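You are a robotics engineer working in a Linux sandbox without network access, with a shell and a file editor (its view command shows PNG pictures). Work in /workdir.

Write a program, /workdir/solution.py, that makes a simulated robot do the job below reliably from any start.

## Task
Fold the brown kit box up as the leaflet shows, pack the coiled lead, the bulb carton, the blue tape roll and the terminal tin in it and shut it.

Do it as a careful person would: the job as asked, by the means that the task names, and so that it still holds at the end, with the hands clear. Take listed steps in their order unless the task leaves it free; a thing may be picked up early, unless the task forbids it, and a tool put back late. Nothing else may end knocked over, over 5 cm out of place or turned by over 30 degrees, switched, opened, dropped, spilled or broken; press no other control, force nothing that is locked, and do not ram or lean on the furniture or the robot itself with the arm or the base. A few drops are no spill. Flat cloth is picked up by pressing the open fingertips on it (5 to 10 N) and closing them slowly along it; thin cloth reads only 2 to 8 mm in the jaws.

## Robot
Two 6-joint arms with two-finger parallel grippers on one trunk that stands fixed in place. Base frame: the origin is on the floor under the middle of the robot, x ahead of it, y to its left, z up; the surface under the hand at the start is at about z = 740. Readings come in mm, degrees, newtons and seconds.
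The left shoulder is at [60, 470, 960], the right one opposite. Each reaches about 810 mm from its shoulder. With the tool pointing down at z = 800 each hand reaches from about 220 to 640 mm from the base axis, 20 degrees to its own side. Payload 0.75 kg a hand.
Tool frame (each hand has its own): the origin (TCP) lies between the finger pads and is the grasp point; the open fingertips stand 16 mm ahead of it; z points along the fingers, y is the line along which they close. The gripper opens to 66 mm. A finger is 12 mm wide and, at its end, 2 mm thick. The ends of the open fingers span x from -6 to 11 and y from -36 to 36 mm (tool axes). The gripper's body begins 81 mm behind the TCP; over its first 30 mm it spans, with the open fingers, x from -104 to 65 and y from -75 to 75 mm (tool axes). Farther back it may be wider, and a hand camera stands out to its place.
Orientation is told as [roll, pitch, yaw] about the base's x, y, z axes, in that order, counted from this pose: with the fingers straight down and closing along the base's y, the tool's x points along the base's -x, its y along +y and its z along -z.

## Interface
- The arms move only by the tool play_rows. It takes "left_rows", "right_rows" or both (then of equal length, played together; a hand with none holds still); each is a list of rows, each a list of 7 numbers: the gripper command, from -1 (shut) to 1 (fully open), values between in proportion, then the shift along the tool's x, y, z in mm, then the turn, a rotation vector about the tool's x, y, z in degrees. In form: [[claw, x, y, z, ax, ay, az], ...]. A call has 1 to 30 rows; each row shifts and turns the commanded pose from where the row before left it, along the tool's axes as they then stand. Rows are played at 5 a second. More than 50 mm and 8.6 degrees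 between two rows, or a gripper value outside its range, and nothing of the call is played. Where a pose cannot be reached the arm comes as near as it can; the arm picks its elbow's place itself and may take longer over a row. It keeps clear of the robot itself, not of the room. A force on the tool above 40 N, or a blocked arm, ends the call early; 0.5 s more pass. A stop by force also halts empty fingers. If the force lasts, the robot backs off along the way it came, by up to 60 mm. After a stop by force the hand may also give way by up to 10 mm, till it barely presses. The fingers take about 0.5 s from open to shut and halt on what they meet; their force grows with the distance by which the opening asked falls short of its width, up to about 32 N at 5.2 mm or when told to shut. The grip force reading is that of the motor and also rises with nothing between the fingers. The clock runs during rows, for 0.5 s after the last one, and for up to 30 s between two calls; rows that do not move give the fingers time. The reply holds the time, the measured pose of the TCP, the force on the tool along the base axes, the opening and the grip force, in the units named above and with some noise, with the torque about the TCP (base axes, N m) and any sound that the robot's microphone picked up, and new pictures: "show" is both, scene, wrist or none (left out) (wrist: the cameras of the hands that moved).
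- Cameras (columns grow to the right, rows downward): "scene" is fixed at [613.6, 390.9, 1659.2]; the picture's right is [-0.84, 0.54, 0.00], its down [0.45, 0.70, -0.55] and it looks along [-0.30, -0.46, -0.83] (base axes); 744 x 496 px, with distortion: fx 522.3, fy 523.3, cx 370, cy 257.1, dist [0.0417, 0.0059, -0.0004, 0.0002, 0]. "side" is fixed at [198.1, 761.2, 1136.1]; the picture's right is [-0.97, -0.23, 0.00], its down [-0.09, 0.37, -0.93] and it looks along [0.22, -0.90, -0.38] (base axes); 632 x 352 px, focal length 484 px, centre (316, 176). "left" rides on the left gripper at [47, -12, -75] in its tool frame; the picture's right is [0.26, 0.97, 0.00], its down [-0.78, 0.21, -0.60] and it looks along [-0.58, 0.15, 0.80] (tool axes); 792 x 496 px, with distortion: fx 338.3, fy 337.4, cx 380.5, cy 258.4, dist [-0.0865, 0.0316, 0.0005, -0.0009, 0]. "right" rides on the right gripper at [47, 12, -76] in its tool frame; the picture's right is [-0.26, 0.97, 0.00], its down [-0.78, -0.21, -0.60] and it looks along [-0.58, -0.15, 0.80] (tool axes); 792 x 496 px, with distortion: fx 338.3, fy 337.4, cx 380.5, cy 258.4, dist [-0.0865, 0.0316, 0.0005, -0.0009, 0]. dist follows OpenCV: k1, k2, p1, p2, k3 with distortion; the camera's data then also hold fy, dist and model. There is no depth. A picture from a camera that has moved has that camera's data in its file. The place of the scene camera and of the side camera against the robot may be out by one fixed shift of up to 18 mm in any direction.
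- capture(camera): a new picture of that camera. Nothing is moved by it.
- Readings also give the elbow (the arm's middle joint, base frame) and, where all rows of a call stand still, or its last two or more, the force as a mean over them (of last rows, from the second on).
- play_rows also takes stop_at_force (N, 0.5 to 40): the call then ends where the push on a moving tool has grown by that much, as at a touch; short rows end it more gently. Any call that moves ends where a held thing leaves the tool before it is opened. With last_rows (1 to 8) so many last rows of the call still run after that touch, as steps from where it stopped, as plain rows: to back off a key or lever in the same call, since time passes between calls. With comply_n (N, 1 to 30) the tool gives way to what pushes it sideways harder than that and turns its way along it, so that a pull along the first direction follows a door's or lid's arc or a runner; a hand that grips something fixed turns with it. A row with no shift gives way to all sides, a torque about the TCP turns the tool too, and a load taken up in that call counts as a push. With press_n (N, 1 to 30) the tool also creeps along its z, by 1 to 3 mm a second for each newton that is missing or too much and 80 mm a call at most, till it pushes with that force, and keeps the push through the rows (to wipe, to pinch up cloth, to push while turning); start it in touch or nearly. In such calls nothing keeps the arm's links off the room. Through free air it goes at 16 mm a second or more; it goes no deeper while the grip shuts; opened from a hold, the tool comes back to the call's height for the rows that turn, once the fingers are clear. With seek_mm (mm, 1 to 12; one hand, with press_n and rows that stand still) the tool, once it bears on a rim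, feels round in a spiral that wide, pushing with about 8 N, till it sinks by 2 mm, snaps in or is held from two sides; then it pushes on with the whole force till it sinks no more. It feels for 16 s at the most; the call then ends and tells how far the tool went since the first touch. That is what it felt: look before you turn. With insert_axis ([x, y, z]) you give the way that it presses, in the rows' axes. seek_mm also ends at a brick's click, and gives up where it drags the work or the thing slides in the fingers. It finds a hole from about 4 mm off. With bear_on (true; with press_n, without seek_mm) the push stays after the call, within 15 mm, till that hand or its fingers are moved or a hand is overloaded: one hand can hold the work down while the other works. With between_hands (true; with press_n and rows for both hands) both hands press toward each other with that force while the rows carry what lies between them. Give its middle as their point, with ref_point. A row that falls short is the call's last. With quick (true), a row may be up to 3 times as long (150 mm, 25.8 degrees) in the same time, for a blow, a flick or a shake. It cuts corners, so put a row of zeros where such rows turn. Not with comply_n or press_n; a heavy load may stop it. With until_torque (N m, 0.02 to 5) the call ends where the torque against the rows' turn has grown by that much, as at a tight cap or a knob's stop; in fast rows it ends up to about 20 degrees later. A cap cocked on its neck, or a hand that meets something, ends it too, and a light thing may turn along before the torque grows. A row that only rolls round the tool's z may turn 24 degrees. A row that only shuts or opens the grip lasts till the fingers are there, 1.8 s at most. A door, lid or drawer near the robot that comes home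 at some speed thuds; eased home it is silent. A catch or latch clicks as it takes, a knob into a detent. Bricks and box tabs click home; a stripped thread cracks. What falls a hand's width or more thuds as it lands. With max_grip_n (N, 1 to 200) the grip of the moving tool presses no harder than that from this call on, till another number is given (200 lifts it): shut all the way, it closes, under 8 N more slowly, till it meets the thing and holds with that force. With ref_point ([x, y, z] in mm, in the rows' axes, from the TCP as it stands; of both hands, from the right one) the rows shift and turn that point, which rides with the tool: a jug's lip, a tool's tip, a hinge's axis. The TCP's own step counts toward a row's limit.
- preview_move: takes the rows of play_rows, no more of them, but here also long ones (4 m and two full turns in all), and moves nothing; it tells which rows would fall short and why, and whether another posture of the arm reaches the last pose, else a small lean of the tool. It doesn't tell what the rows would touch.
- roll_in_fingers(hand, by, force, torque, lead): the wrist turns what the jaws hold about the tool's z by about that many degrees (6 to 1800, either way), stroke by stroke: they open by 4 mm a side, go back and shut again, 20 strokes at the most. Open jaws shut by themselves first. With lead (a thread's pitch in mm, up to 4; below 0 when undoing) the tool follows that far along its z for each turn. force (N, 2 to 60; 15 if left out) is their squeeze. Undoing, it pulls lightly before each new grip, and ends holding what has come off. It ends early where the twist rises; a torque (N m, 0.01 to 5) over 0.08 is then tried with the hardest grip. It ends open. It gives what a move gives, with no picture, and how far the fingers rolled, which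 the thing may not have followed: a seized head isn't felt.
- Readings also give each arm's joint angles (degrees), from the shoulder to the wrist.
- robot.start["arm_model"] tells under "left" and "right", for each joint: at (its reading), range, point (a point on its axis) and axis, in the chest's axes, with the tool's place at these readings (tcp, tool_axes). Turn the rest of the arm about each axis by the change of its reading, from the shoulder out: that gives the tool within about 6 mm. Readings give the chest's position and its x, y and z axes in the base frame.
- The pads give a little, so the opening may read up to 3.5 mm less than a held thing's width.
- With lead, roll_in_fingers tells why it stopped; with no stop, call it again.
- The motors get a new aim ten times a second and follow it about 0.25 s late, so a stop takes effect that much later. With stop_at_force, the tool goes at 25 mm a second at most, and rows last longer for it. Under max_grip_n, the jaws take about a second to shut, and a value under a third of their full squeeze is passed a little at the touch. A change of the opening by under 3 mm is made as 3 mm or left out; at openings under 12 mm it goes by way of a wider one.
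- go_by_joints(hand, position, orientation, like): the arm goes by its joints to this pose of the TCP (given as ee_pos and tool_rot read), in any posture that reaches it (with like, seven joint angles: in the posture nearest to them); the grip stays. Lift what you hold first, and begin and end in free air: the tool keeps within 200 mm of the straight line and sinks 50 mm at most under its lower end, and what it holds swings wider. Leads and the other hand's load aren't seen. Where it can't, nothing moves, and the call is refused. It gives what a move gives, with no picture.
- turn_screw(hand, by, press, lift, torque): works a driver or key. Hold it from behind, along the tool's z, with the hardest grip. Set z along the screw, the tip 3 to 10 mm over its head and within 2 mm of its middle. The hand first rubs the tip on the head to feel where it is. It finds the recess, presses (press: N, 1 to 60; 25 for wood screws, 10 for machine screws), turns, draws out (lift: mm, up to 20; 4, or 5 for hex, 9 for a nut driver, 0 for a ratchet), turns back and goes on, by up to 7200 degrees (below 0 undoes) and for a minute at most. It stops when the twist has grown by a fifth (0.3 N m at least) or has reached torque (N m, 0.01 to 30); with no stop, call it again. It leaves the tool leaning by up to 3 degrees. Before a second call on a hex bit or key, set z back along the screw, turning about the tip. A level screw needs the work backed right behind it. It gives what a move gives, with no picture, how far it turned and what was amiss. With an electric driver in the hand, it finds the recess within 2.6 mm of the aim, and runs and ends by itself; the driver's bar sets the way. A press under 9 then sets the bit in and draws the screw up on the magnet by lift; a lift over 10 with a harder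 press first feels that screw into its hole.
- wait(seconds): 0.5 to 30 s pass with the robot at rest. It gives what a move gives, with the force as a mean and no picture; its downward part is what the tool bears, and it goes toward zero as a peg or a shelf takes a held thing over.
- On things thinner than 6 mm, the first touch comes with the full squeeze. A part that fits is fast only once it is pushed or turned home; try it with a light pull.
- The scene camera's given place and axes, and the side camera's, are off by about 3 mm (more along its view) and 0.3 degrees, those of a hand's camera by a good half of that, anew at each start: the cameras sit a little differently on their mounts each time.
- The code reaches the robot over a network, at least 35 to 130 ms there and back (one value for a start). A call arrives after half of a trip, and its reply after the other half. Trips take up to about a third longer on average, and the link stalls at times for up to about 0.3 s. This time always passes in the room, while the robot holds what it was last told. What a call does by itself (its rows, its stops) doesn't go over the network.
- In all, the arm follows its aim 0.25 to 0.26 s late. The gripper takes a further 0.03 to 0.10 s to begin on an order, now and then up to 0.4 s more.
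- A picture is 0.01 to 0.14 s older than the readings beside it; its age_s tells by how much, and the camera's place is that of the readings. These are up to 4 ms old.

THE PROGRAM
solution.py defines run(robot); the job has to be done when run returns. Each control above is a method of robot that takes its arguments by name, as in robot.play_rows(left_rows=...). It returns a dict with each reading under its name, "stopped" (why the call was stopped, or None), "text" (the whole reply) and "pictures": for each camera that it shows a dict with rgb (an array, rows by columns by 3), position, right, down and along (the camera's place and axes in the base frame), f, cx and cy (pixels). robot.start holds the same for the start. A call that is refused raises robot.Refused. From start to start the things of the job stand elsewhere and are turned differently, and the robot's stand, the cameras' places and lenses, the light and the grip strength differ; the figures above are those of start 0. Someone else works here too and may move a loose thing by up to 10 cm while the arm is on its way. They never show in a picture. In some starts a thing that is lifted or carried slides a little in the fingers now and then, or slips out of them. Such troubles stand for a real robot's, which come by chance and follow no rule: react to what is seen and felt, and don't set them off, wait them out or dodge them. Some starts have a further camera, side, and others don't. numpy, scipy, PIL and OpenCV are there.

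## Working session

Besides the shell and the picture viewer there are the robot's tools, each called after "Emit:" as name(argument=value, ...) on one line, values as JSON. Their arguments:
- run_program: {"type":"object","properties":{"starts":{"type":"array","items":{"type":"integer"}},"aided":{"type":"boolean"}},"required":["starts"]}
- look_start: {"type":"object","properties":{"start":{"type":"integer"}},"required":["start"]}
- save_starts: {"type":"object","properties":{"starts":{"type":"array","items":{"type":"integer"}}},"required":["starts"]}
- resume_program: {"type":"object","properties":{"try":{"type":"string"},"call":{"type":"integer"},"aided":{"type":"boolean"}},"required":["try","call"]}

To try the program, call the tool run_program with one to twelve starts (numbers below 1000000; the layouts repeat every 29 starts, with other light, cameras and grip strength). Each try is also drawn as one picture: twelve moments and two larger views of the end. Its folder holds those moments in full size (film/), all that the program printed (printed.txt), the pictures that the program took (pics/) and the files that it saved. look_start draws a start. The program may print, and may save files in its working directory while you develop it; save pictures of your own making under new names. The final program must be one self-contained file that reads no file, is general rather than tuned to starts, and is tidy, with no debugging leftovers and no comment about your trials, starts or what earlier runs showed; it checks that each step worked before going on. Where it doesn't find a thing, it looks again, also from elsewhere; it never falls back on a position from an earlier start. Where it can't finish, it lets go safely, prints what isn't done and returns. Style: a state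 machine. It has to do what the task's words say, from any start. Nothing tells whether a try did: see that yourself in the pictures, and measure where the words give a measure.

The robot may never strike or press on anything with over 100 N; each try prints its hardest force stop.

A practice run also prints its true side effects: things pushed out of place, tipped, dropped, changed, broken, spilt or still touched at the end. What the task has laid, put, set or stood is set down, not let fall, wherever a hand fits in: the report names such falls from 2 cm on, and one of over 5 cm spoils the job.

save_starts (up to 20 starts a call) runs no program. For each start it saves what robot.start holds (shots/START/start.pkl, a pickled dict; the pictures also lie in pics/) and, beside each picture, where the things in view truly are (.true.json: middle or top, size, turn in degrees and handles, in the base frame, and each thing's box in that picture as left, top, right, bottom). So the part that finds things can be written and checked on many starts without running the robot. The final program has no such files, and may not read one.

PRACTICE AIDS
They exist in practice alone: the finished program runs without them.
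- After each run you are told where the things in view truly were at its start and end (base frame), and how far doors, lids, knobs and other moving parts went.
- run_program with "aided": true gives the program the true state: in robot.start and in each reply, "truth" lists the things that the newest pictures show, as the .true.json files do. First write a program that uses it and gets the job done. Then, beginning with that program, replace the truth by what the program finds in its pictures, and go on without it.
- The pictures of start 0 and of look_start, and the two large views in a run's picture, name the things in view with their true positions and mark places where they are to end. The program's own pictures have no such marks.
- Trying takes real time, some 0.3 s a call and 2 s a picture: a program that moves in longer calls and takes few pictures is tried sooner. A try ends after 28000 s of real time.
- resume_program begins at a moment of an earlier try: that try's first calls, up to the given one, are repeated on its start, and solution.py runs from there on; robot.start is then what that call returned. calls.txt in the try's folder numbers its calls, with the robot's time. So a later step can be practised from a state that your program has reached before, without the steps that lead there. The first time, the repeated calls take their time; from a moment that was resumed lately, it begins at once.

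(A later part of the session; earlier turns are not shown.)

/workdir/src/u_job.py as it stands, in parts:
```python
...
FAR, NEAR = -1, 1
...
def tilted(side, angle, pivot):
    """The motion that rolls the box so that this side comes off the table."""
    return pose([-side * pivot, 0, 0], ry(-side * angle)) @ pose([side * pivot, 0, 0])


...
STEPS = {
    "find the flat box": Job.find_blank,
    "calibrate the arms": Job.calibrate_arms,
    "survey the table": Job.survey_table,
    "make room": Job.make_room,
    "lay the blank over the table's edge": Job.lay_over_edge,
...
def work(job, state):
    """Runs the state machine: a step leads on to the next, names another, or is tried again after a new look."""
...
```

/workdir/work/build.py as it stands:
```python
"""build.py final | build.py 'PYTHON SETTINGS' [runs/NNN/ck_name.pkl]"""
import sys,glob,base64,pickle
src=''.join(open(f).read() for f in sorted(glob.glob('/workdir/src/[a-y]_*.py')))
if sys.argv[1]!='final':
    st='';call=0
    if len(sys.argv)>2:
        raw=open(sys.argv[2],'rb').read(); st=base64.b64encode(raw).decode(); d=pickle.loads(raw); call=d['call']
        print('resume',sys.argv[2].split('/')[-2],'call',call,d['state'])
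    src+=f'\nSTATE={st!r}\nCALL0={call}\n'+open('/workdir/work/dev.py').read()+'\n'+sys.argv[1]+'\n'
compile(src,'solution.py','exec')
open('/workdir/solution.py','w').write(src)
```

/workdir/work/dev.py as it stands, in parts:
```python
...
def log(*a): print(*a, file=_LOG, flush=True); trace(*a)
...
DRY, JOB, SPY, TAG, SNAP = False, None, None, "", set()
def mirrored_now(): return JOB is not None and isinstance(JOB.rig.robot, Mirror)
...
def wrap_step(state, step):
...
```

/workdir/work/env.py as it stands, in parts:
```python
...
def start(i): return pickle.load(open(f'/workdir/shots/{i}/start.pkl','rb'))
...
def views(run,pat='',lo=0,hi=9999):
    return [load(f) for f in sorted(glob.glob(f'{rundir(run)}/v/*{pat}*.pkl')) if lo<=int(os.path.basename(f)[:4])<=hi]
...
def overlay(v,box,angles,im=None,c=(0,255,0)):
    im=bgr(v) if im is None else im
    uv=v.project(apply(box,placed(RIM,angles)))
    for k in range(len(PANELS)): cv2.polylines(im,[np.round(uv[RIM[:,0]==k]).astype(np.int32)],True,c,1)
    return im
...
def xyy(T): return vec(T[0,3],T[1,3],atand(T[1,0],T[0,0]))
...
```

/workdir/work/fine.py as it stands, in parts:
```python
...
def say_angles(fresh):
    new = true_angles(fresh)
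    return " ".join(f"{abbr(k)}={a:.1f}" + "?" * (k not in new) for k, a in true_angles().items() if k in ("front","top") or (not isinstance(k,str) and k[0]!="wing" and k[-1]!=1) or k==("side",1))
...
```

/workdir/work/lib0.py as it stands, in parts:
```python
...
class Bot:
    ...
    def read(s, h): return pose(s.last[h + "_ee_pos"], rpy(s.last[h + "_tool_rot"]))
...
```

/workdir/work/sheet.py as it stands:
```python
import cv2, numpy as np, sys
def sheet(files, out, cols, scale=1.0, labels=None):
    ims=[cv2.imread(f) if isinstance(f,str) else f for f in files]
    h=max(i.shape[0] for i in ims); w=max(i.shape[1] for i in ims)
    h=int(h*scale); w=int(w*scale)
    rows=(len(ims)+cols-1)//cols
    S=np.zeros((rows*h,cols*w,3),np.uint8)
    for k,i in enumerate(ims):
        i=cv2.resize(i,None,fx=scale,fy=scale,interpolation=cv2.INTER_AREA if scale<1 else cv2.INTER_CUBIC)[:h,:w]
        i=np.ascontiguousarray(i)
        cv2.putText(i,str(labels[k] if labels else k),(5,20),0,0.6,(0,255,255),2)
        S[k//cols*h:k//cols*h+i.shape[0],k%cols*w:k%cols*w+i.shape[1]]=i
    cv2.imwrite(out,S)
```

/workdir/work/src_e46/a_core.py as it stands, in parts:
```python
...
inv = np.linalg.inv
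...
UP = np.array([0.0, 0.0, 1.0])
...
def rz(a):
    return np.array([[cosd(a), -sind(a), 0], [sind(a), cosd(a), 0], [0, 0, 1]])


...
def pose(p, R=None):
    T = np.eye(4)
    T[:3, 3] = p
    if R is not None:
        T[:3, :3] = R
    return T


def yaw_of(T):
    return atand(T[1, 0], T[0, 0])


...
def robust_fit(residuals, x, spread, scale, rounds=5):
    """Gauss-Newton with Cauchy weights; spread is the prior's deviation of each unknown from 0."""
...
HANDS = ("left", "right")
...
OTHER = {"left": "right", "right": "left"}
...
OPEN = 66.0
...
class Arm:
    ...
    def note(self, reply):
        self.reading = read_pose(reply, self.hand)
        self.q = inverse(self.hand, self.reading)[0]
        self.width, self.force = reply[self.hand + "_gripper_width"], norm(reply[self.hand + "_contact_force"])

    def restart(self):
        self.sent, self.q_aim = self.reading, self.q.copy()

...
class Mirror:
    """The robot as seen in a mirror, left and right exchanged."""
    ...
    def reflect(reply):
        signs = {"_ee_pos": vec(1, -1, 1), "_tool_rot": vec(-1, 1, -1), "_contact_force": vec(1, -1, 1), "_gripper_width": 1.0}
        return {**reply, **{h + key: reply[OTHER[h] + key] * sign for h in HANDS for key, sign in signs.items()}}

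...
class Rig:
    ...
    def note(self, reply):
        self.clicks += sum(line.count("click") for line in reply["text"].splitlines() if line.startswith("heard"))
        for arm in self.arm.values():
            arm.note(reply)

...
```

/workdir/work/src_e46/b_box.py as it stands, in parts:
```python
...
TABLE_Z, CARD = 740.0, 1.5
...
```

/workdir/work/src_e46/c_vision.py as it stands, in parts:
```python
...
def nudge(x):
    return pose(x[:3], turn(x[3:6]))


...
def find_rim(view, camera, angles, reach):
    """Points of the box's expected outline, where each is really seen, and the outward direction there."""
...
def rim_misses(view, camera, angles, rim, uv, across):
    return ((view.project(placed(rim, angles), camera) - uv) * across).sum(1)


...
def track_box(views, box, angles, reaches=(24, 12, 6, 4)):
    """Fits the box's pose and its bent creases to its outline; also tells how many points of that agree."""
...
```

```bash
cd /workdir; cat src/c_vision.py | sed -n 1,270p; sed -n 44,60p src/b_box.py
```

```text
# ---------------------------------------------------------------- pictures

CAMERA_PLACE = {"left": vec(43.2, -12.3, -90.8), "right": vec(43.2, 12.3, -90.8)}


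def grid(xs, ys, z):
    x, y = np.meshgrid(xs, ys, indexing="ij")
    return np.stack([x, y, np.full(x.shape, float(z))], -1)


def contrast(colour, a, b):
    return (colour[..., a] - colour[..., b]) / (colour[..., a] + colour[..., b] + 0.02)


def hue(c):
    """0 for yellow, 1 for red; highlights and shadows leave it as it is."""
    return (c[..., 0] - c[..., 1]) / np.maximum(c[..., 0] - c[..., 2], 0.01)


def is_card(c):
    return (contrast(c, 0, 2) > 0.17) & (abs(hue(c) - 0.5) < 0.15) & (c[..., 0] > 0.15)


def is_table(c):
    return (c.min(-1) > 0.55) & (np.ptp(c, axis=-1) < 0.13 * c.max(-1))


class View:
    """One picture of a hand's camera. Its colours are scaled so that the table top is (1, 1, 1)."""

    def __init__(self, shot, arm):
        self.hand = arm.hand
        self.focal, self.centre = vec(shot["f"], shot.get("fy", shot["f"])), vec(shot["cx"], shot["cy"])
        self.dist = np.array(shot.get("dist", [0.0] * 5), float)
        u, _, v = np.linalg.svd(np.column_stack([shot["right"], shot["down"], shot["along"]]))
        self.on_hand = pose(CAMERA_PLACE[arm.hand], arm.reading[:3, :3].T @ u @ v)
        self.q = inverse(arm.hand, pose(shot["position"], u @ v) @ inv(self.on_hand))[0]
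        self.pose = self.camera(arm.base, arm.offset, arm.mount)
        self.image = cv2.GaussianBlur(np.asarray(shot["rgb"], np.float32), (0, 0), 0.8)
        seen = self.colours(self.project(grid(range(260, 640, 10), range(-600, 600, 10), TABLE_Z))).reshape(-1, 3)
        grey = seen[(np.ptp(seen, axis=1) < 0.2 * seen.max(1)) & (seen[:, 1] > 0.6 * arm.white[1])]
        white = np.median(grey[grey[:, 1] >= 0.65 * np.percentile(grey[:, 1], 95)], 0) if len(grey) > 100 else arm.white
        arm.white = arm.white if arm.white.any() else white
        self.image /= np.maximum(white, 1)

    def camera(self, base, offset, mount):
        return base @ forward(self.hand, self.q + offset) @ self.on_hand @ mount

    def project(self, points, camera=None):
        camera = self.pose if camera is None else camera
        X = (np.asarray(points, float) - camera[:3, 3]) @ camera[:3, :3]
        depth = np.maximum(X[..., 2], 1e-3)
        x, y = np.clip(X[..., 0] / depth, -3, 3), np.clip(X[..., 1] / depth, -3, 3)
        k1, k2, p1, p2 = self.dist[:4]
        r = np.minimum(x * x + y * y, 2.5)
        k = 1 + k1 * r + k2 * r * r
        return np.stack([x * k + 2 * p1 * x * y + p2 * (r + 2 * x * x),
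                         y * k + p1 * (r + 2 * y * y) + 2 * p2 * x * y], -1) * self.focal + self.centre

    def on_plane(self, uv, z):
        K = np.array([[self.focal[0], 0, self.centre[0]], [0, self.focal[1], self.centre[1]], [0, 0, 1]])
        ray = self.pose[:3, :3] @ [*cv2.undistortPoints(np.array([[uv]], float), K, self.dist)[0, 0], 1]
        return self.pose[:3, 3] + ray * (z - self.pose[2, 3]) / min(ray[2], -1e-3)

    def colours(self, uv):
        return np.stack([sample(self.image[..., k], uv) for k in range(3)], -1)

    def card_map(self):
        """1 on card, -1 beside it, 0 where a hand or a thing may hide it."""
        bare = (self.image.min(-1) > 0.5) & (abs(contrast(self.image, 0, 2) - 0.03) < 0.11)
        return is_card(self.image) - cv2.morphologyEx(bare.astype(np.float32), cv2.MORPH_OPEN, np.ones((13, 13)))


def sample(image, uv):
    return map_coordinates(image, [uv[..., 1], uv[..., 0]], order=1)


def normals(along):
    return along[:, ::-1] * [1, -1] / (norm(along, axis=1)[:, None] + 1e-9)


def nudge(x):
    return pose(x[:3], turn(x[3:6]))


# ---------------------------------------------------------------- seeing the box

def panel_samples():
    """Points round and on the panels, as (panel's number, x, y, z); those round them also with their direction."""
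    rim, along, faces = [], [], []
    for k, (_, _, _, outline) in enumerate(PANELS.values()):
        corners = np.array(outline, float)
        for a, b in zip(corners, np.roll(corners, -1, 0)):
            for p in np.linspace(a, b, 2 + int(norm(b - a) / 6))[:-1]:
                rim.append([k, *p, 0])
                along.append([0, *unit(b - a), 0] if min(norm(p - a), norm(p - b)) > 2 else [0] * 4)
        faces += [[k, *p] for p in grid(np.arange(-133, 140, 19), np.arange(-188, 345, 19), 0).reshape(-1, 3)
                  if cv2.pointPolygonTest(corners.astype(np.float32), tuple(p[:2]), False) > 0]
    return np.array(rim), np.array(along), np.array(faces)


RIM, RIM_ALONG, FACES = panel_samples()


def placed(samples, angles):
    """Where such points are in the box's frame at these crease angles."""
    T = np.array([folded(name, angles) for name in PANELS])[samples[:, 0].astype(int)]
    return np.einsum("nij,nj->ni", T[:, :3, :3], samples[:, 1:]) + T[:, :3, 3]


def silhouette(view, camera, angles):
    """The picture that the box covers, for a camera pose in the box's frame."""
    mask = np.zeros(view.image.shape[:2], np.uint8)
    for z in (0, CARD):
        uv = np.round(view.project(placed(RIM + [0, 0, 0, z], angles), camera) * 8).astype(np.int32)
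        for k in range(len(PANELS)):
            cv2.fillPoly(mask, [uv[RIM[:, 0] == k]], 1, shift=3)
    return mask.astype(np.float32)


def find_rim(view, camera, angles, reach):
    """Points of the box's expected outline, where each is really seen, and the outward direction there."""
    mask, rim, along = silhouette(view, camera, angles), RIM[RIM_ALONG.any(1)], RIM_ALONG[RIM_ALONG.any(1)]
    uv, top, ahead = (view.project(placed(rim + d, angles), camera) for d in (0, [0, 0, 0, CARD], along))
    across = normals(ahead - uv)
    across *= np.where(sample(mask, uv + 4 * across) > sample(mask, uv - 4 * across), -1, 1)[:, None]
    outer = ((top - uv) * across).sum(1) > 0
    rim[outer, 3], uv[outer] = CARD, top[outer]
    keep = (sample(mask, uv + 2 * across) + sample(mask, uv + 6 * across) < 0.3) & (sample(mask, uv - 4 * across) > 0.9)
    rim, uv, across = rim[keep], uv[keep], across[keep]
    steps = np.arange(-reach - 3, reach + 3.01, 0.5)
    colour = view.colours(uv[:, None] + across[:, None] * steps[:, None])
    brown, tint = colour[..., 0] - colour[..., 2], contrast(colour, 0, 2)
    fall = (brown[:, :-4] - brown[:, 4:])[:, 4:-4]
    fall[~is_card(colour[:, :-12]) | (colour[:, 12:].max(-1) < 0.4) | (tint[:, :-12] - tint[:, 12:] < 0.1)] = 0
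    k, i = np.clip(fall.argmax(1), 1, fall.shape[1] - 2), np.arange(len(uv))
    a, b, c = fall[i, k - 1], fall[i, k], fall[i, k + 1]
    found = (b > 0.04) & (b >= a) & (b >= c) & (a > 0) & (c > 0)
    offset = steps[k + 6] + 0.25 * (a - c) / (a - 2 * b + c - 1e-9)
    return rim[found], (uv + across * offset[:, None])[found], across[found]


def rim_misses(view, camera, angles, rim, uv, across):
    return ((view.project(placed(rim, angles), camera) - uv) * across).sum(1)


def search_box(views, box, angles, shift, twist):
    """The pose within this shift and twist at which the most of the box falls on card."""
    points, best = placed(FACES, angles), (-np.inf, box)
    shifts = grid(*[np.arange(-shift, shift + 1, 13)] * 2, 0).reshape(-1, 1, 3)
    maps = [cv2.blur(v.card_map(), (9, 9)) for v in views]
    for yaw in np.arange(-twist, twist + 1, 6):
        turned = box @ pose([0, 0, 0], rz(yaw))
        score = sum(sample(m, v.project(apply(turned, points) + shifts)).sum(1) for v, m in zip(views, maps))
        if score.max() > best[0]:
            best = score.max(), shifted(turned, *shifts[score.argmax(), 0])
    return best[1]


# How the creases that belong together may stand on the way from open to shut.
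STANCES = {
    "lid": [{"back": back, "lid": lid, "flap": flap} for back in range(0, 89, 8) for lid in range(0, back + 1, 8)
            for flap in (45, 90) if 2 * lid >= back - 16]
    + [{"back": 88, "lid": lid, "flap": 90} for lid in (72, 80, 86, 92)],
    "front": [{"front": front, "top": top, "inner": inner} for front in range(0, 61, 10)
              for top, inner in ((15, 0), (40, 0), (40, 30), (55, 55))]
    + [{"front": 90, "top": 86, "inner": 93}]}


def stances(name):
    return STANCES.get(name) or [{name: a} for a in range(0, 116, 5)]


def search_angles(views, box, angles, name):
    """The crease angles at which the box's silhouette covers the card best, trying all that this panel may have."""
    maps = [v.card_map() for v in views]

    def score(option):
        covered = sum((silhouette(v, inv(box) @ v.pose, {**angles, **option}) * m).sum() for v, m in zip(views, maps))
        return covered - abs(option[name] - angles.get(name, 0))
    return {**angles, **max(stances(name), key=score)}


def track_box(views, box, angles, reaches=(24, 12, 6, 4)):
    """Fits the box's pose and its bent creases to its outline; also tells how many points of that agree."""
    bent = [name for name in angles if angles[name]]

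    def unpack(x):
        return box @ pose([x[0], x[1], 0], rz(x[2])), {**angles, **{name: angles[name] + d for name, d in zip(bent, x[3:])}}

    def misses(x):
        T, A = unpack(x)
        return np.concatenate([rim_misses(v, inv(T) @ v.pose, A, *rim) for v, rim in zip(views, rims)]) / 3

    x = np.zeros(3 + len(bent))
    for reach in reaches:
        T, A = unpack(x)
        rims = [find_rim(v, inv(T) @ v.pose, A, reach) for v in views]
        x, r = robust_fit(misses, x, [20, 20, 5] + [4] * len(bent), max(0.4, reach / 15), 4)
    return *unpack(x), int((abs(r) < 0.7).sum())


def disagreement(views, box, angles):
    """The share of the box's silhouette that shows no card, plus the share of its card that lies outside it."""
    bare, stray, area = 1, 0, 1
    for view in views:
        seen, mask = view.card_map(), silhouette(view, inv(box) @ view.pose, angles)
        patches = cv2.connectedComponents(cv2.morphologyEx((seen > 0).astype(np.uint8), cv2.MORPH_OPEN, np.ones((9, 9))))[1]
        own = np.isin(patches, patches[(mask > 0) & (patches > 0)])
        bare += (mask * (seen < 0)).sum()
        stray += (own & (cv2.dilate(mask, np.ones((17, 17))) == 0)).sum()
        area += (mask * (seen != 0)).sum()
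    return (bare + stray) / area


def find_box(views, box, angles, unsure, searches):
    """The box's pose and crease angles after these searches round a guess, and before them how badly they fit."""
    for shift, twist in searches + [(0, 0)]:
        box = search_box(views, box, angles, shift, twist)
        for name in unsure:
            angles = search_angles(views, box, angles, name)
        box, angles, agreeing = track_box(views, box, angles)
    return disagreement(views, box, angles) + (agreeing <= 75), box, angles


# ---------------------------------------------------------------- calibrating the arms on the flat blank

# The silhouette of an open finger: for each edge its ends and its outward direction.
FINGER_EDGES = np.array([((-4.6, 32.5, -2), (-18.3, 36.2, -40), (-1, 0, 0)),
                         ((-3.7, 32.5, -0.8), (3.7, 32.5, -0.8), (0, -1, 1)),
                         ((5.7, 35.4, -3), (12.6, 47.7, -35), (1, 0, 0))])


def mount_from_fingers(view):
    """The shift of a hand's camera on its mount, from where it sees its open fingers."""
    edges = np.concatenate([FINGER_EDGES, FINGER_EDGES * [1, -1, 1]])
    points, along, outward = np.array([(a + s * (b - a), unit(b - a), out)
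                                       for a, b, out in edges for s in np.linspace(0, 1, 8)]).transpose(1, 0, 2)
    x = np.zeros(3)
    for reach in (25, 12, 5):
        uv, ahead, beside = (view.project(points + d, view.on_hand @ pose(x)) for d in (0, along, outward))
        across = normals(ahead - uv)
        across *= np.sign((across * (beside - uv)).sum(1))[:, None]
        steps = np.arange(-reach, reach + 0.01, 0.5)
        light = view.colours(uv[:, None] + across[:, None] * steps[:, None]).max(-1)
        rise = (light[:, 4:] - light[:, :-4]) * (light[:, :-4] < 0.45)
        seen, found = uv + across * steps[rise.argmax(1) + 2][:, None], rise.max(1) > 0.1
        x, _ = robust_fit(lambda x: ((view.project(points, view.on_hand @ pose(x)) - seen) * across).sum(1)[found],
                          x, [3] * 3, reach / 5)
    return x


def lock_on(view, box):
    """The points of the flat blank's outline that a picture shows, however its camera is tilted, and the blank's pose."""
    camera, x = inv(box) @ view.pose, np.zeros(6)
    for reach in (40, 24, 14, 8, 4):
        rim = find_rim(view, camera @ nudge(x), {}, reach)
        x, r = robust_fit(lambda x: rim_misses(view, camera @ nudge(x), {}, *rim), x, [20] * 3 + [4] * 3, max(0.6, reach / 6))
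    camera = camera @ nudge(x)
    R = rz(yaw_of(view.pose @ inv(camera)))
    return [part[abs(r) < 1.5] for part in rim], pose([*(view.pose[:3, 3] - R @ camera[:3, 3])[:2], TABLE_Z], R)


def calibrate(views, box):
    """Fits the errors of each arm's stand, joints and camera, and the blank's pose; also counts the pictures that agree."""
    rims = [lock_on(v, search_box([v], box, {}, 104, 6))[0] for v in views]
    shifts = {h: np.median([mount_from_fingers(v) for v in views if v.hand == h], 0) for h in HANDS}

    return folded(parent, angles) @ pose(point, turn(np.cross([*outward, 0], UP) * angles.get(name, 0))) @ pose(-point)
```

```bash
cd /workdir; ls runs/072_start123 runs/073_start123 runs/073_start116; sed -n 85,112p runs/072_start123/calls.txt | cut -c1-260; cat runs/073_start123/dev.txt | tail -20
```

```text
runs/072_start123:
calls.txt
film
film.png
pics
printed.txt
solution.py

runs/073_start116:
calls.txt
ck_00.pkl
ck_01.pkl
ck_02.pkl
ck_03.pkl
ck_04.pkl
ck_05.pkl
ck_06.pkl
ck_07.pkl
ck_08.pkl
ck_09.pkl
dev.txt
film
film.png
pics
printed.txt
solution.py
trace.txt
v

runs/073_start123:
calls.txt
ck_00.pkl
ck_01.pkl
ck_02.pkl
ck_03.pkl
ck_04.pkl
ck_05.pkl
ck_06.pkl
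ck_07.pkl
ck_08.pkl
ck_09.pkl
dev.txt
film
film.png
pics
printed.txt
solution.py
trace.txt
v
85 169.3 s play_rows
86 176.1 s play_rows
87 177.9 s play_rows
88 179.3 s play_rows
89 180.5 s play_rows
90 181.9 s play_rows
91 184.3 s play_rows
92 184.4 s capture
93 187.2 s play_rows
94 187.3 s capture
95 191.2 s play_rows
96 192.0 s play_rows
97 194.0 s play_rows
98 194.8 s play_rows
99 195.6 s play_rows
100 201.5 s play_rows
101 202.3 s play_rows
102 205.3 s play_rows
103 206.1 s play_rows
104 208.3 s play_rows
105 211.3 s play_rows
106 214.5 s play_rows
107 217.8 s play_rows
108 219.0 s play_rows
109 225.0 s play_rows
110 227.0 s play_rows
111 230.8 s play_rows
112 230.9 s capture
[03 @35 95s] make room
   item bulb carton [547.6 248.6] true [545. 248.] -> [571.5 330.1] true [570. 330.]
   item coiled lead [321.4 201.4] true [319. 206.] -> [460.8 339.8] true [461. 340.]
[04 @66 144s] lay the blank over the table's edge
   look 70: moved [-0.2 -0.3  0.1] err [-2.  -1.5  0.4] ['298/0.010'] | 
   look 85: moved [-31.6  -6.2   0.4] err [-2.7  0.5  0.3] ['287/0.008'] | 
   look 99: moved [-2.6 -1.6  1.3] err [-2.3  0.1 -0.1] ['249/0.007'] | 
[05 @99 203s] get hold of the blank
[06 @121 236s] raise the far side
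   look 124: moved [ 1.3 -0.9 -0.8] err [-2.5 -1.2  0.4] ['109/0.005'] | top=49
   look 135: moved [-1.1 -1.5 -0.4] err [-2.7 -0.7 -0. ] ['117/0.005'] | Sf=47 top=49
[07 @135 264s] raise the near side
   look 138: moved [ 4.4  3.7 -0.4] err [-2.6 -1.3 -0.4] ['139/0.006'] | Sf=47 top=49
   look 151: moved [-2.5 -0.5  1. ] err [-3.1 -0.8  0.6] ['125/0.003'] | Sf=47 Sn=46 top=47
[08 @151 296s] stand the sides up
   look 154: moved [-2.3 -1.6  0.6] err [-2.4 -1.6 -0.4] ['131/0.005'] | Sf=47 Sn=46 top=49
   look 160: moved [-0.3  0.6  0.1] err [-2.7 -0.9 -0.4] Sf~49 Sn~46 ['307/0.005', '307/0.005'] | Sf=47? Sn=46? top=47
   look 191: moved [-5.  -3.2 -1.8] err [-2.7 -0.3 -0.2] Sf~95 Sn~88 ['393/0.006', '393/0.006'] | Sf=94 Sn=88 EfF=-34 EnF=-13 EfB=-37 EnB=-13 top=46
[09 @191 384s] fold the front ears in
   look 247: moved [-2.4 -1.6  0.2] err [-2.1  0.2 -0. ] ['352/0.007'] | Sf=88 Sn=88 EfF=82 EnF=82 EfB=-37 EnB=-13 top=15
```

```bash
cd /workdir; cat > work/rs.py <<'EOF'
# settings helper: resume from an unaided try with the state of another run's checkpoint
def rebase(job, robot, hands=HANDS):
    job.rig.note(robot.start if not mirrored_now() else Mirror.reflect(robot.start))
    for h in hands:
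        real = OTHER[h] if mirrored_now() else h
        r = SPY.go_by_joints(hand=real, position=list(robot.start[real + "_ee_pos"]), orientation=list(robot.start[real + "_tool_rot"]))
        a = job.arm[h]; a.restart(); a.trim[:] = 0; a.slack[:] = 0; a.push = 0 * UP; a.gap = min(OPEN, a.width)
def finish(job, state):
    for k in STEPS: STEPS[k] = wrap_step(k, STEPS[k])
    try: work(job, state); log("END", SPY.n, f"{SPY.t:.0f}s", say_angles(SPY.n - 3))
    except SystemExit: pass
EOF
python3 work/build.py "$(cat work/rs.py)
CALL0=94
SNAP={'crease_front'}
STOP='raise the far side'
HALT=True
def run(robot):
    job, state = begin(robot); rebase(job, robot); job.look(); finish(job, state)
" runs/073_start123/ck_05.pkl; cat runs/072_start123/printed.txt
```

```text
resume 073_start123 call 99 get hold of the blank
get hold of the blank: stopped in row 14 (left hand): the force on the tool passed its limit at 41 N (the readings are from after the stop); the commanded pose is now the measured one
get hold of the blank: the box isn't to be seen
get hold of the blank: the box isn't to be seen
get hold of the blank: the box isn't to be seen
get hold of the blank: the box isn't to be seen
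Not done: get hold of the blank; raise the far side; raise the near side; stand the sides up; fold the front ears in; fold the back ears in; roll the front wall in; raise the far wing; raise the near wing; raise the flap; stand the wings up; pack the coiled lead; pack the bulb carton; pack the blue tape roll; pack the terminal tin; lift the lid; shut the box
```

Emit:
resume_program(try="072_start123", call=94, aided=true)

```text
start 123: the program ran to its end; ended at 227 s after 30 calls; force stops 0; side effects: kit box roll is still touched; kit box inner is still touched; picture: runs/076_start123/film.png
truly, at the start (base frame, mm): brown kit box middle [467.0, -9.0, 741.0], turned 166.0 degrees; coiled lead middle [319.0, 206.0, 750.0], turned -110.0 degrees; brown kit box inside top [467.0, -10.0, 742.0], turned 166.0 degrees; bulb carton middle [545.0, 248.0, 754.0], turned -24.0 degrees; blue tape roll middle [642.0, 240.0, 749.0], turned 16.0 degrees; terminal tin middle [501.0, -426.0, 750.0], turned -54.0 degrees; brown kit box right back ear middle [331.0, -90.0, 741.0], turned to 0.0 degrees (shut 90.0, open 0.0); brown kit box right front ear middle [384.0, 127.0, 741.0], turned to -0.0 degrees (shut 90.0, open 0.0); brown kit box right lid wing middle [314.0, -201.0, 741.0], turned to 0.0 degrees (shut 90.0, open 0.0); brown kit box back wall middle [440.0, -117.0, 741.0], turned to -0.0 degrees (shut 90.0, open 0.0); brown kit box inner wall middle [507.0, 156.0, 741.0], turned to -0.0 degrees (shut 90.0, open 0.0); brown kit box right side middle [358.0, 18.0, 741.0], turned to -0.0 degrees (shut 90.0, open 0.0); brown kit box wall top middle [501.0, 128.0, 741.0], turned to -0.0 degrees (shut 90.0, open 0.0); brown kit box front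 wall middle [494.0, 100.0, 741.0], turned to -0.0 degrees (shut 90.0, open 0.0); brown kit box lid middle [415.0, -222.0, 741.0], turned to 0.0 degrees (shut 90.0, open 0.0); brown kit box left back ear middle [550.0, -144.0, 741.0], turned to 0.0 degrees (shut 90.0, open 0.0)
truly, at the end (base frame, mm): brown kit box middle [319.0, 9.0, 741.0], turned -178.0 degrees; coiled lead middle [459.0, 341.0, 750.0], turned -83.0 degrees; brown kit box inside top [319.0, 8.0, 743.0], turned -178.0 degrees; bulb carton middle [570.0, 329.0, 754.0], turned -15.0 degrees; blue tape roll middle [642.0, 240.0, 749.0], turned 16.0 degrees; terminal tin middle [501.0, -426.0, 750.0], turned -54.0 degrees; brown kit box wall top middle [315.0, 149.0, 744.0], turned to 48.3 degrees (shut 90.0, open 0.0); brown kit box inner wall middle [314.0, 168.0, 766.0], turned to 1.6 degrees (shut 90.0, open 0.0); brown kit box front wall middle [315.0, 121.0, 741.0], turned to 0.2 degrees (shut 90.0, open 0.0); brown kit box left front ear middle [428.0, 124.0, 741.0], turned to 0.4 degrees (shut 90.0, open 0.0); brown kit box right front ear middle [203.0, 118.0, 741.0], turned to 0.0 degrees (shut 90.0, open 0.0); brown kit box left side middle [431.0, 12.0, 741.0], turned to 0.0 degrees (shut 90.0, open 0.0); brown kit box right side middle [206.0, 6.0, 741.0], turned to -1.5 degrees (shut 90.0, open 0.0); brown kit box back wall middle [322.0, -103.0, 742.0], turned to -0.5 degrees (shut 90.0, open 0.0); brown kit box lid middle [324.0, -210.0, 741.0], turned to 0.2 degrees (shut 90.0, open 0.0); brown kit box right back ear middle [209.0, -105.0, 741.0], turned to 0.0 degrees (shut 90.0, open 0.0)
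truly, parts that move: brown kit box right back ear turns from 90 (shut) to 0 (open) degrees: 0 at the start, 0 to 0 on the way, 0 at the end; brown kit box right front ear turns from 90 (shut) to 0 (open) degrees: -0 at the start, -0 to -0 on the way, 0 at the end; brown kit box right lid wing turns from 90 (shut) to 0 (open) degrees: 0 at the start, 0 to 0.1 on the way, 0.1 at the end; brown kit box back wall turns from 90 (shut) to 0 (open) degrees: -0 at the start, -0.5 to 0.2 on the way, -0.5 at the end; brown kit box inner wall turns from 90 (shut) to 0 (open) degrees: -0 at the start, -0 to 2.2 on the way, 1.6 at the end; brown kit box right side turns from 90 (shut) to 0 (open) degrees: -0 at the start, -13.7 to -0 on the way, -1.5 at the end; brown kit box wall top turns from 90 (shut) to 0 (open) degrees: -0 at the start, -0.2 to 59.9 on the way, 48.3 at the end; brown kit box front wall turns from 90 (shut) to 0 (open) degrees: -0 at the start, -0 to 10.4 on the way, 0.2 at the end
```

```bash
cd /workdir; cat runs/076_start123/trace.txt | cut -c1-200; ls runs/076_start123/v; grep -n "crease_front" runs/073_start123/trace.txt | cut -c1-200
```

```text
  97 _run_module_as_main._run_code.<module>.look.views_from.go | F [  28.9 -156.1  193.8] m[ 1.2 -1.1 -6.2] w65.9
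  99 _run_module_as_main._run_code.<module>.look.views_from.go | B [ 34.4 156.1 194.5] m[ 2.1  1.1 -5.5] w65.9
   look 100: moved [ 3.2 -7.5  0.8] err [-3.  -0.2 -0.4] ['273/0.007'] | 
[05 @100 192s] get hold of the blank
  101 crease_front.go | B [101.7  54.9   0.5] m[ 3.8  4.7 -7.5] w0.0
      true [ 1.9 -0.7 -0.6] tilt 1 
  103 crease_front.settle | B [97.7 51.4  2.4] m[-0.3  1.2 -5.6] w0.0
  104 crease_front.settle | B [97.5 49.7  7.6] m[-0.4 -0.5 -0.4] w0.0
  105 crease_front.shift | B [98.3 49.5 -3.9] m[ 0.4 -0.7  1.7] w0.0
      true [ 1.8 -4.7  0.4] tilt 16 
  107 crease_front.settle | B [98.3 47.6 -4.9] m[ 0.3 -2.6  0.7] w0.0
  108 crease_front.settle | B [99.  50.7 -6.9] m[ 1.1  0.5 -1.3] w0.0
  109 crease_front.catch.go | F [ -17.2 -198.8   25.4] m[ 2.9 -0.2 -4. ] w53.6
      true [ 5.8 -5.8  0.4] tilt 25 Sn=-3
  111 crease_front.catch.settle | F [ -18.5 -198.6   26.2] m[ 1.6 -0.  -3.2] w53.6
  112 crease_front.catch.settle | F [ -20.7 -199.1   28.2] m[-0.6 -0.6 -1.2] w53.6
  113 crease_front.catch | F [ -21.6 -136.5   27.7] m[-1.4  0.1 -1.8] w53.6
      true [ 5.8 -5.8  0.4] tilt 25 Sn=-3
  115 crease_front.catch.settle | F [ -19.6 -135.8   28.9] m[ 0.6  0.8 -0.5] w53.6
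  116 crease_front.catch.pinch.grip | F [ -19.4 -135.3   29.7] m[0.7 1.3 0.3] w4.0
      true [ 0.8 -5.7  0.4] tilt 13 Sn=-14 front=10 top=13
  118 crease_front | F [ -25.5 -137.9    2.8] m[-0.5  0.9  1.2] w6.1 | B [97.6 53.1 20.3] m[-0.4  2.9 -2.7] w0.0
      true [-1.2 -5.6 -0.6] tilt 0 front=4 top=60
  121 crease_front.go | B [ 34.8 156.6 196.9] m[ 0.3  1.6 -3.1] w65.9
      true [-1.2 -5.6 -0.6] tilt 0 front=3 top=60
  123 crease_front.crank | F [ -25.5 -139.2    2.1] m[-0.5 -0.2  0.6] w1.4
      true [-1.1 -1.6  0.4] tilt 0 top=48
0098__run_module_as_main-_run_code_left.jpg
0098__run_module_as_main-_run_code_left.pkl
0100__run_module_as_main-_run_code_right.jpg
0100__run_module_as_main-_run_code_right.pkl
0101_snap-go_right.jpg
0105_snap-shift_right.jpg
0109_snap-go_left.jpg
0113_snap-catch_left.jpg
0116_snap-grip_left.jpg
0118_snap-crease_front_left.jpg
0118_snap-crease_front_right.jpg
0121_snap-go_right.jpg
0123_snap-crank_left.jpg
87:  100 crease_front.go | B [98.1 49.2 10.5] m[-2.2 -0.9  2.5] w0.0
89:  102 crease_front.settle | B [100.7  50.3   7.3] m[ 0.4  0.2 -0.7] w0.0
90:  103 crease_front.shift | B [99.9 47.6 -4.7] m[-0.5 -2.5  0.6] w0.0
92:  105 crease_front.settle | B [101.2  48.6  -6.3] m[ 0.9 -1.6 -1. ] w0.0
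93:  106 crease_front.settle | B [101.4  49.8  -6.5] m[ 1.  -0.3 -1.2] w0.0
94:  107 crease_front.catch.go | F [ -21.6 -197.4   32.6] m[-1.6  1.2  2.2] w54.0
96:  109 crease_front.catch.settle | F [ -21.  -196.8   30.8] m[-1.   1.8  0.4] w54.0
97:  110 crease_front.catch.settle | F [ -21.6 -198.1   30.8] m[-1.7  0.5  0.4] w54.0
98:  111 crease_front.catch | F [ -21.4 -136.9   29.6] m[-1.4 -0.3 -0.8] w54.0
100:  113 crease_front.catch.pinch.grip | F [ -21.8 -136.3   29.1] m[-1.8  0.2 -1.3] w2.2
102:  115 crease_front | F [ -27.6 -137.7    4.9] m[-2.6  1.1  3.2] w2.2 | B [99.9 52.8 21.9] m[-0.4  2.6 -1.1] w0.0
104:  118 crease_front.go | B [ 30.4 155.6 203.5] m[-2.   0.6  3.5] w65.5
106:  120 crease_front.crank | F [ -25.6 -137.     2.8] m[-0.6  1.9  1.3] w1.8
```

```bash
cd /workdir; python3 work/build.py "$(cat work/rs.py)
def run(robot):
    job, state = begin(robot); job.rig.note(robot.start)
    for h in HANDS: job.rig.picture(h)
    T = true_pose('brown kit box'); print(xyy(T), SPY.th['brown kit box'], say_angles(0))
    for h in HANDS: print(h, job.arm[h].at[:3, 3], (inv(T) @ job.arm[h].at)[:3, 3], job.arm[h].force)
    print(xyy(job.edge))
" runs/073_start123/ck_05.pkl
```

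```text
resume 073_start123 call 99 get hold of the blank
```

Emit:
resume_program(try="072_start123", call=95, aided=true)

```text
start 123: the program ran to its end; ended at 191 s after 2 calls; force stops 0; side effects: none; picture: runs/077_start123/film.png
truly, at the start (base frame, mm): brown kit box middle [467.0, -9.0, 741.0], turned 166.0 degrees; coiled lead middle [319.0, 206.0, 750.0], turned -110.0 degrees; brown kit box inside top [467.0, -10.0, 742.0], turned 166.0 degrees; bulb carton middle [545.0, 248.0, 754.0], turned -24.0 degrees; blue tape roll middle [642.0, 240.0, 749.0], turned 16.0 degrees; terminal tin middle [501.0, -426.0, 750.0], turned -54.0 degrees; brown kit box right back ear middle [331.0, -90.0, 741.0], turned to 0.0 degrees (shut 90.0, open 0.0); brown kit box right front ear middle [384.0, 127.0, 741.0], turned to -0.0 degrees (shut 90.0, open 0.0); brown kit box right lid wing middle [314.0, -201.0, 741.0], turned to 0.0 degrees (shut 90.0, open 0.0); brown kit box back wall middle [440.0, -117.0, 741.0], turned to -0.0 degrees (shut 90.0, open 0.0); brown kit box inner wall middle [507.0, 156.0, 741.0], turned to -0.0 degrees (shut 90.0, open 0.0); brown kit box right side middle [358.0, 18.0, 741.0], turned to -0.0 degrees (shut 90.0, open 0.0); brown kit box wall top middle [501.0, 128.0, 741.0], turned to -0.0 degrees (shut 90.0, open 0.0); brown kit box front wall middle [494.0, 100.0, 741.0], turned to -0.0 degrees (shut 90.0, open 0.0); brown kit box lid middle [415.0, -222.0, 741.0], turned to 0.0 degrees (shut 90.0, open 0.0); brown kit box left back ear middle [550.0, -144.0, 741.0], turned to 0.0 degrees (shut 90.0, open 0.0)
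truly, at the end (base frame, mm): brown kit box middle [314.0, 7.0, 741.0], turned -178.0 degrees; coiled lead middle [459.0, 341.0, 750.0], turned -83.0 degrees; brown kit box inside top [314.0, 6.0, 742.0], turned -178.0 degrees; bulb carton middle [570.0, 329.0, 754.0], turned -15.0 degrees; blue tape roll middle [642.0, 240.0, 749.0], turned 16.0 degrees; terminal tin middle [501.0, -426.0, 750.0], turned -54.0 degrees; brown kit box right side middle [202.0, 4.0, 741.0], turned to 0.0 degrees (shut 90.0, open 0.0); brown kit box right back ear middle [205.0, -107.0, 741.0], turned to 0.0 degrees (shut 90.0, open 0.0); brown kit box back wall middle [317.0, -105.0, 741.0], turned to -0.0 degrees (shut 90.0, open 0.0); brown kit box right front ear middle [199.0, 116.0, 741.0], turned to 0.0 degrees (shut 90.0, open 0.0); brown kit box right lid wing middle [218.0, -218.0, 741.0], turned to 0.1 degrees (shut 90.0, open 0.0); brown kit box lid middle [320.0, -212.0, 741.0], turned to 0.0 degrees (shut 90.0, open 0.0); brown kit box front wall middle [311.0, 119.0, 741.0], turned to 0.0 degrees (shut 90.0, open 0.0); brown kit box left side middle [427.0, 10.0, 741.0], turned to 0.0 degrees (shut 90.0, open 0.0); brown kit box left back ear middle [430.0, -101.0, 741.0], turned to 0.0 degrees (shut 90.0, open 0.0); brown kit box wall top middle [311.0, 148.0, 741.0], turned to -0.1 degrees (shut 90.0, open 0.0)
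truly, parts that move: brown kit box right back ear turns from 90 (shut) to 0 (open) degrees: 0 at the start, 0 to 0 on the way, 0 at the end; brown kit box right front ear turns from 90 (shut) to 0 (open) degrees: -0 at the start, -0 to -0 on the way, 0 at the end; brown kit box right lid wing turns from 90 (shut) to 0 (open) degrees: 0 at the start, 0 to 0.1 on the way, 0.1 at the end; brown kit box back wall turns from 90 (shut) to 0 (open) degrees: -0 at the start, -0 to -0 on the way, -0 at the end; brown kit box inner wall turns from 90 (shut) to 0 (open) degrees: -0 at the start, -0 to 0.1 on the way, 0.1 at the end; brown kit box right side turns from 90 (shut) to 0 (open) degrees: -0 at the start, -0 to -0 on the way, 0 at the end; brown kit box wall top turns from 90 (shut) to 0 (open) degrees: -0 at the start, -0.1 to -0 on the way, -0.1 at the end; brown kit box front wall turns from 90 (shut) to 0 (open) degrees: -0 at the start, -0 to -0 on the way, 0 at the end
[ 314.    7. -178.] {'name': 'brown kit box', 'centre': [314.0, 7.0, 741.0], 'size': [172.0, 171.0, 2.0], 'yaw': -178.0, 'tilt': 0, 'foot_top_z': [740.0, 742.0], 'n': 101} 
left [258.  153.5 943.2] [  50.9 -148.4  203.2] 4.106093033529562
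right [221.5 -44.6 749.3] [94.2 48.4  9.3] 5.4580216195980755
[245.8   0.    0.2]
```

Emit:
resume_program(try="072_start123", call=99, aided=true)

```text
start 123: the program ran to its end; ended at 196 s after 2 calls; force stops 0; side effects: kit box right side is still touched; picture: runs/078_start123/film.png
truly, at the start (base frame, mm): brown kit box middle [467.0, -9.0, 741.0], turned 166.0 degrees; coiled lead middle [319.0, 206.0, 750.0], turned -110.0 degrees; brown kit box inside top [467.0, -10.0, 742.0], turned 166.0 degrees; bulb carton middle [545.0, 248.0, 754.0], turned -24.0 degrees; blue tape roll middle [642.0, 240.0, 749.0], turned 16.0 degrees; terminal tin middle [501.0, -426.0, 750.0], turned -54.0 degrees; brown kit box right back ear middle [331.0, -90.0, 741.0], turned to 0.0 degrees (shut 90.0, open 0.0); brown kit box right front ear middle [384.0, 127.0, 741.0], turned to -0.0 degrees (shut 90.0, open 0.0); brown kit box right lid wing middle [314.0, -201.0, 741.0], turned to 0.0 degrees (shut 90.0, open 0.0); brown kit box back wall middle [440.0, -117.0, 741.0], turned to -0.0 degrees (shut 90.0, open 0.0); brown kit box inner wall middle [507.0, 156.0, 741.0], turned to -0.0 degrees (shut 90.0, open 0.0); brown kit box right side middle [358.0, 18.0, 741.0], turned to -0.0 degrees (shut 90.0, open 0.0); brown kit box wall top middle [501.0, 128.0, 741.0], turned to -0.0 degrees (shut 90.0, open 0.0); brown kit box front wall middle [494.0, 100.0, 741.0], turned to -0.0 degrees (shut 90.0, open 0.0); brown kit box lid middle [415.0, -222.0, 741.0], turned to 0.0 degrees (shut 90.0, open 0.0); brown kit box left back ear middle [550.0, -144.0, 741.0], turned to 0.0 degrees (shut 90.0, open 0.0)
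truly, at the end (base frame, mm): brown kit box middle [307.0, 16.0, 767.0], turned -174.0 degrees; coiled lead middle [459.0, 341.0, 750.0], turned -83.0 degrees; brown kit box inside top [306.0, 15.0, 768.0], turned -174.0 degrees; bulb carton middle [570.0, 329.0, 754.0], turned -15.0 degrees; blue tape roll middle [642.0, 240.0, 749.0], turned 16.0 degrees; terminal tin middle [501.0, -426.0, 750.0], turned -54.0 degrees; brown kit box right back ear middle [213.0, -106.0, 731.0], turned to 0.0 degrees (shut 90.0, open 0.0); brown kit box right side middle [202.0, 4.0, 727.0], turned to -1.8 degrees (shut 90.0, open 0.0); brown kit box back wall middle [318.0, -95.0, 771.0], turned to 0.0 degrees (shut 90.0, open 0.0); brown kit box right lid wing middle [233.0, -216.0, 739.0], turned to 0.1 degrees (shut 90.0, open 0.0); brown kit box right front ear middle [192.0, 116.0, 723.0], turned to 0.0 degrees (shut 90.0, open 0.0); brown kit box lid middle [328.0, -202.0, 775.0], turned to -0.0 degrees (shut 90.0, open 0.0); brown kit box front wall middle [296.0, 128.0, 763.0], turned to 0.0 degrees (shut 90.0, open 0.0); brown kit box wall top middle [293.0, 157.0, 762.0], turned to -0.1 degrees (shut 90.0, open 0.0); brown kit box inner wall middle [290.0, 185.0, 761.0], turned to 0.1 degrees (shut 90.0, open 0.0); brown kit box left back ear middle [422.0, -83.0, 811.0], turned to -0.0 degrees (shut 90.0, open 0.0)
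truly, parts that move: brown kit box right back ear turns from 90 (shut) to 0 (open) degrees: 0 at the start, 0 to 0 on the way, 0 at the end; brown kit box right front ear turns from 90 (shut) to 0 (open) degrees: -0 at the start, -0 to -0 on the way, 0 at the end; brown kit box right lid wing turns from 90 (shut) to 0 (open) degrees: 0 at the start, 0 to 0.1 on the way, 0.1 at the end; brown kit box back wall turns from 90 (shut) to 0 (open) degrees: -0 at the start, -0 to -0 on the way, 0 at the end; brown kit box inner wall turns from 90 (shut) to 0 (open) degrees: -0 at the start, -0 to 0.1 on the way, 0.1 at the end; brown kit box right side turns from 90 (shut) to 0 (open) degrees: -0 at the start, -1.8 to -0 on the way, -1.8 at the end; brown kit box wall top turns from 90 (shut) to 0 (open) degrees: -0 at the start, -0.1 to -0 on the way, -0.1 at the end; brown kit box front wall turns from 90 (shut) to 0 (open) degrees: -0 at the start, -0 to -0 on the way, 0 at the end
[ 307.   16. -174.] {'name': 'brown kit box', 'centre': [307.0, 16.0, 767.0], 'size': [172.0, 171.0, 2.0], 'yaw': -174.0, 'tilt': 21, 'foot_top_z': [732.0, 802.0], 'n': 101} 
left [258.1 153.2 944. ] [  34.3 -141.6  204. ] 3.8483762809787714
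right [220.  -43.8 734.5] [92.8 50.4 -5.5] 3.6633318168028404
[245.8   0.    0.2]
```

```bash
cd /workdir; cat work/env.py; ls runs/078_start123/v; cat work/sum.sh work/t.sh
```

```text
import sys,pickle,glob,json,os
exec(''.join(open(f).read() for f in sorted(glob.glob('/workdir/src/[a-y]_*.py'))))
from sheet import sheet
np.set_printoptions(precision=1,suppress=True,linewidth=200)
def start(i): return pickle.load(open(f'/workdir/shots/{i}/start.pkl','rb'))
def truth0(i):
    th={}
    for f in glob.glob(f'/workdir/shots/{i}/pics/000_*.true.json'):
        for t in json.load(open(f))['things']: th[t['name']]=t
    return th
exec(open('/workdir/work/geom.py').read())

def load(f):
    v=View.__new__(View); v.__dict__.update(pickle.load(open(f[:-4]+'.pkl','rb'))); v.file=f
    v.image=cv2.imread(f[:-4]+'.jpg')[:,:,::-1].astype(np.float32)/160
    return v
def rundir(run): return sorted(glob.glob(f'/workdir/runs/{run}*'))[-1]
def views(run,pat='',lo=0,hi=9999):
    return [load(f) for f in sorted(glob.glob(f'{rundir(run)}/v/*{pat}*.pkl')) if lo<=int(os.path.basename(f)[:4])<=hi]
def bgr(v): return np.clip(v.image*170,0,255).astype(np.uint8)[:,:,::-1].copy()
def overlay(v,box,angles,im=None,c=(0,255,0)):
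    im=bgr(v) if im is None else im
    uv=v.project(apply(box,placed(RIM,angles)))
    for k in range(len(PANELS)): cv2.polylines(im,[np.round(uv[RIM[:,0]==k]).astype(np.int32)],True,c,1)
    return im
def tile(ims,cols=3,w=528,out='/workdir/work/a.png',labels=None):
    ims=[cv2.resize(i,(w,w*496//792),interpolation=cv2.INTER_AREA) for i in ims]
    for i,l in zip(ims,labels or []): cv2.putText(i,str(l),(4,14),0,0.45,(0,0,0),3); cv2.putText(i,str(l),(4,14),0,0.45,(255,255,255),1)
    ims+=[np.zeros_like(ims[0])]*(-len(ims)%cols)
    cv2.imwrite(out,np.vstack([np.hstack(ims[i:i+cols]) for i in range(0,len(ims),cols)]))
def label(v): return os.path.basename(v.file)[:-4]
def xyy(T): return vec(T[0,3],T[1,3],atand(T[1,0],T[0,0]))
def classes(v):
    im=(np.clip(v.image*110,0,255)).astype(np.uint8)[:,:,::-1].copy()
    for f,c in [(is_table,(200,200,200)),(is_card,(60,120,180))]+list(zip([k.shows for k in ITEMS.values()],[(90,0,90),(0,255,255),(255,0,0),(0,0,255)])): im[f(v.image)]=c
    return im
0100__run_module_as_main-_run_code_left.jpg
0100__run_module_as_main-_run_code_left.pkl
0101__run_module_as_main-_run_code_right.jpg
0101__run_module_as_main-_run_code_right.pkl
#!/bin/bash
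# sum.sh N : compact summary of the last N runs
for d in $(ls -d /workdir/runs/* | tail -${1:-1}); do echo "== $d"; python3 - $d/dev.txt <<'P'
import sys,re
step=''
for l in open(sys.argv[1]):
    l=l.rstrip()
    if l.startswith('['): step=l.split(']')[0]+']'; continue
    if l.startswith('   look'):
        m=re.search(r'moved \[(.*?)\]',l); e=re.search(r'err \[(.*?)\]',l); t=re.findall(r"'(\d+)/([\d.]+)'",l)
        mv=[abs(float(x)) for x in m.group(1).split()]; er=[abs(float(x)) for x in e.group(1).split()] if e else [0,0,0]
        if len(t) in (1,2) and len(set(x[0][:1] for x in t))<3 and max(er[:2])<9 and er[2]<1.6 and (max(mv[:2])<14 or step[1:3]=='04') and int(t[0][0])>70 and float(t[0][1])<0.045: continue
    if l.startswith('   item'):
        v=[[float(x) for x in g.split()] for g in re.findall(r'\[(.*?)\]',l)]
        if len(v)==4 and max(abs(a-b) for a,b in zip(v[0]+v[2],v[1]+v[3]))<15: continue
    if 'stops so far' in l or 'click' in l or 'held thing left' in l or l.startswith('END'): continue
    print(step,l.strip()[:210])
P
grep -v "^$" $d/printed.txt | tail -1 | cut -c1-150; done
#!/bin/bash
# t.sh INCLUDE [SED] : last run's trace
d=$(ls -d /workdir/runs/* | tail -1); grep -v "settle\|views_from\|release_all\|stops so far" $d/trace.txt | awk '/^ *true/{printf " %s",$0; next} {printf "\n%s",$0}' | grep "$1\|TROUBLE\|STOPPED\|look " | sed "s/tilt 0//; ${2:-s/xxxx//}" | sed 's/  */ /g' | cut -c1-190
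```

```bash
cd /workdir/work; cat > /tmp/x.py <<'EOF'
exec(open('/workdir/work/env.py').read())
import time
v=views('078','left')[0]
true=pose([314,7,TABLE_Z],rz(-178))
for guess in (pose([311,7,TABLE_Z],rz(-178)), pose([320,0,TABLE_Z],rz(180))):
    pivot=guess[0,3]-245.8
    for a in range(9,31,3):
        t=time.time(); base=guess@tilted(FAR,a,pivot)
        T,_,n=track_box([v],base,{},(40,24,12,6,4))
        print(a,n,T[:3,3],yaw_of(T),xyy(inv(base)@T),round(time.time()-t,2))
    for a in (10,18,26):
        box=guess@tilted(FAR,a,pivot)
        camera, x = inv(box) @ v.pose, np.zeros(6)
        for reach in (40, 24, 14, 8, 4):
            rim = find_rim(v, camera @ nudge(x), {}, reach)
            x, r = robust_fit(lambda x: rim_misses(v, camera @ nudge(x), {}, *rim), x, [20] * 3 + [4] * 3, max(0.6, reach / 6))
        T=v.pose@inv(camera@nudge(x)); print('lock',a,(abs(r)<1.5).sum(),T[:3,3],yaw_of(T),np.degrees(np.arccos(T[2,2])))
cv2.imwrite('a.png',overlay(v,T,{}))
EOF
PYTHONPATH=$PYTHONPATH:. python3 /tmp/x.py
```

```text
9 33 [321.2  17.7 752. ] -173.31553837053337 [-11.5 -10.3   4.6] 0.12
12 36 [320.4  17.3 755.9] -172.57458058741906 [-11.4  -9.9   5.3] 0.12
15 42 [317.6  16.8 759.3] -172.6227745187932 [-9.5 -9.6  5.2] 0.12
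18 65 [314.6  16.3 762.5] -172.89004724351264 [-7.5 -9.2  4.9] 0.12
21 88 [310.9  15.8 765.1] -173.24908220600108 [-4.8 -8.8  4.4] 0.12
24 96 [307.3  15.6 767.5] -173.3975547992919 [-2.5 -8.7  4.2] 0.12
27 66 [304.1  15.1 769.8] -173.73785964948985 [-0.5 -8.3  3.8] 0.12
30 50 [300.8  14.8 771.9] -174.23249494350054 [ 1.3 -8.2  3.3] 0.12
lock 10 130 [309.   15.8 767.5] -173.48241288560826 21.323608793731456
lock 18 131 [308.9  15.8 767.5] -173.47377618211576 21.372074888382564
lock 26 131 [308.9  15.8 767.5] -173.47013993067725 21.436454641166318
9 32 [321.7  17.7 752. ] -173.26101386479357 [ -2.6 -17.7   6.7] 0.13
12 38 [320.1  17.3 755.8] -172.8026637736003 [ -1.8 -17.3   7. ] 0.12
15 42 [318.6  17.  759.5] -172.52648555918609 [ -1.1 -17.    7.2] 0.12
18 72 [314.4  16.4 762.3] -173.06842600624023 [  2.1 -16.4   6.6] 0.12
21 123 [310.9  15.9 765. ] -173.46563472036004 [  4.5 -15.9   6.1] 0.12
24 101 [307.2  15.8 767.3] -173.5089308428057 [  7.  -15.8   5.9] 0.12
27 67 [303.4  15.3 769.4] -173.32267616280996 [  9.5 -15.3   6. ] 0.12
30 53 [300.1  14.8 771.4] -173.59359778370973 [ 11.5 -14.8   5.6] 0.12
lock 10 131 [309.   15.8 767.5] -173.47885390682305 21.305569817393984
lock 18 130 [309.   15.8 767.5] -173.4799934406882 21.367217166254697
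lock 26 131 [308.9  15.8 767.5] -173.47133767160344 21.419325941803475
```

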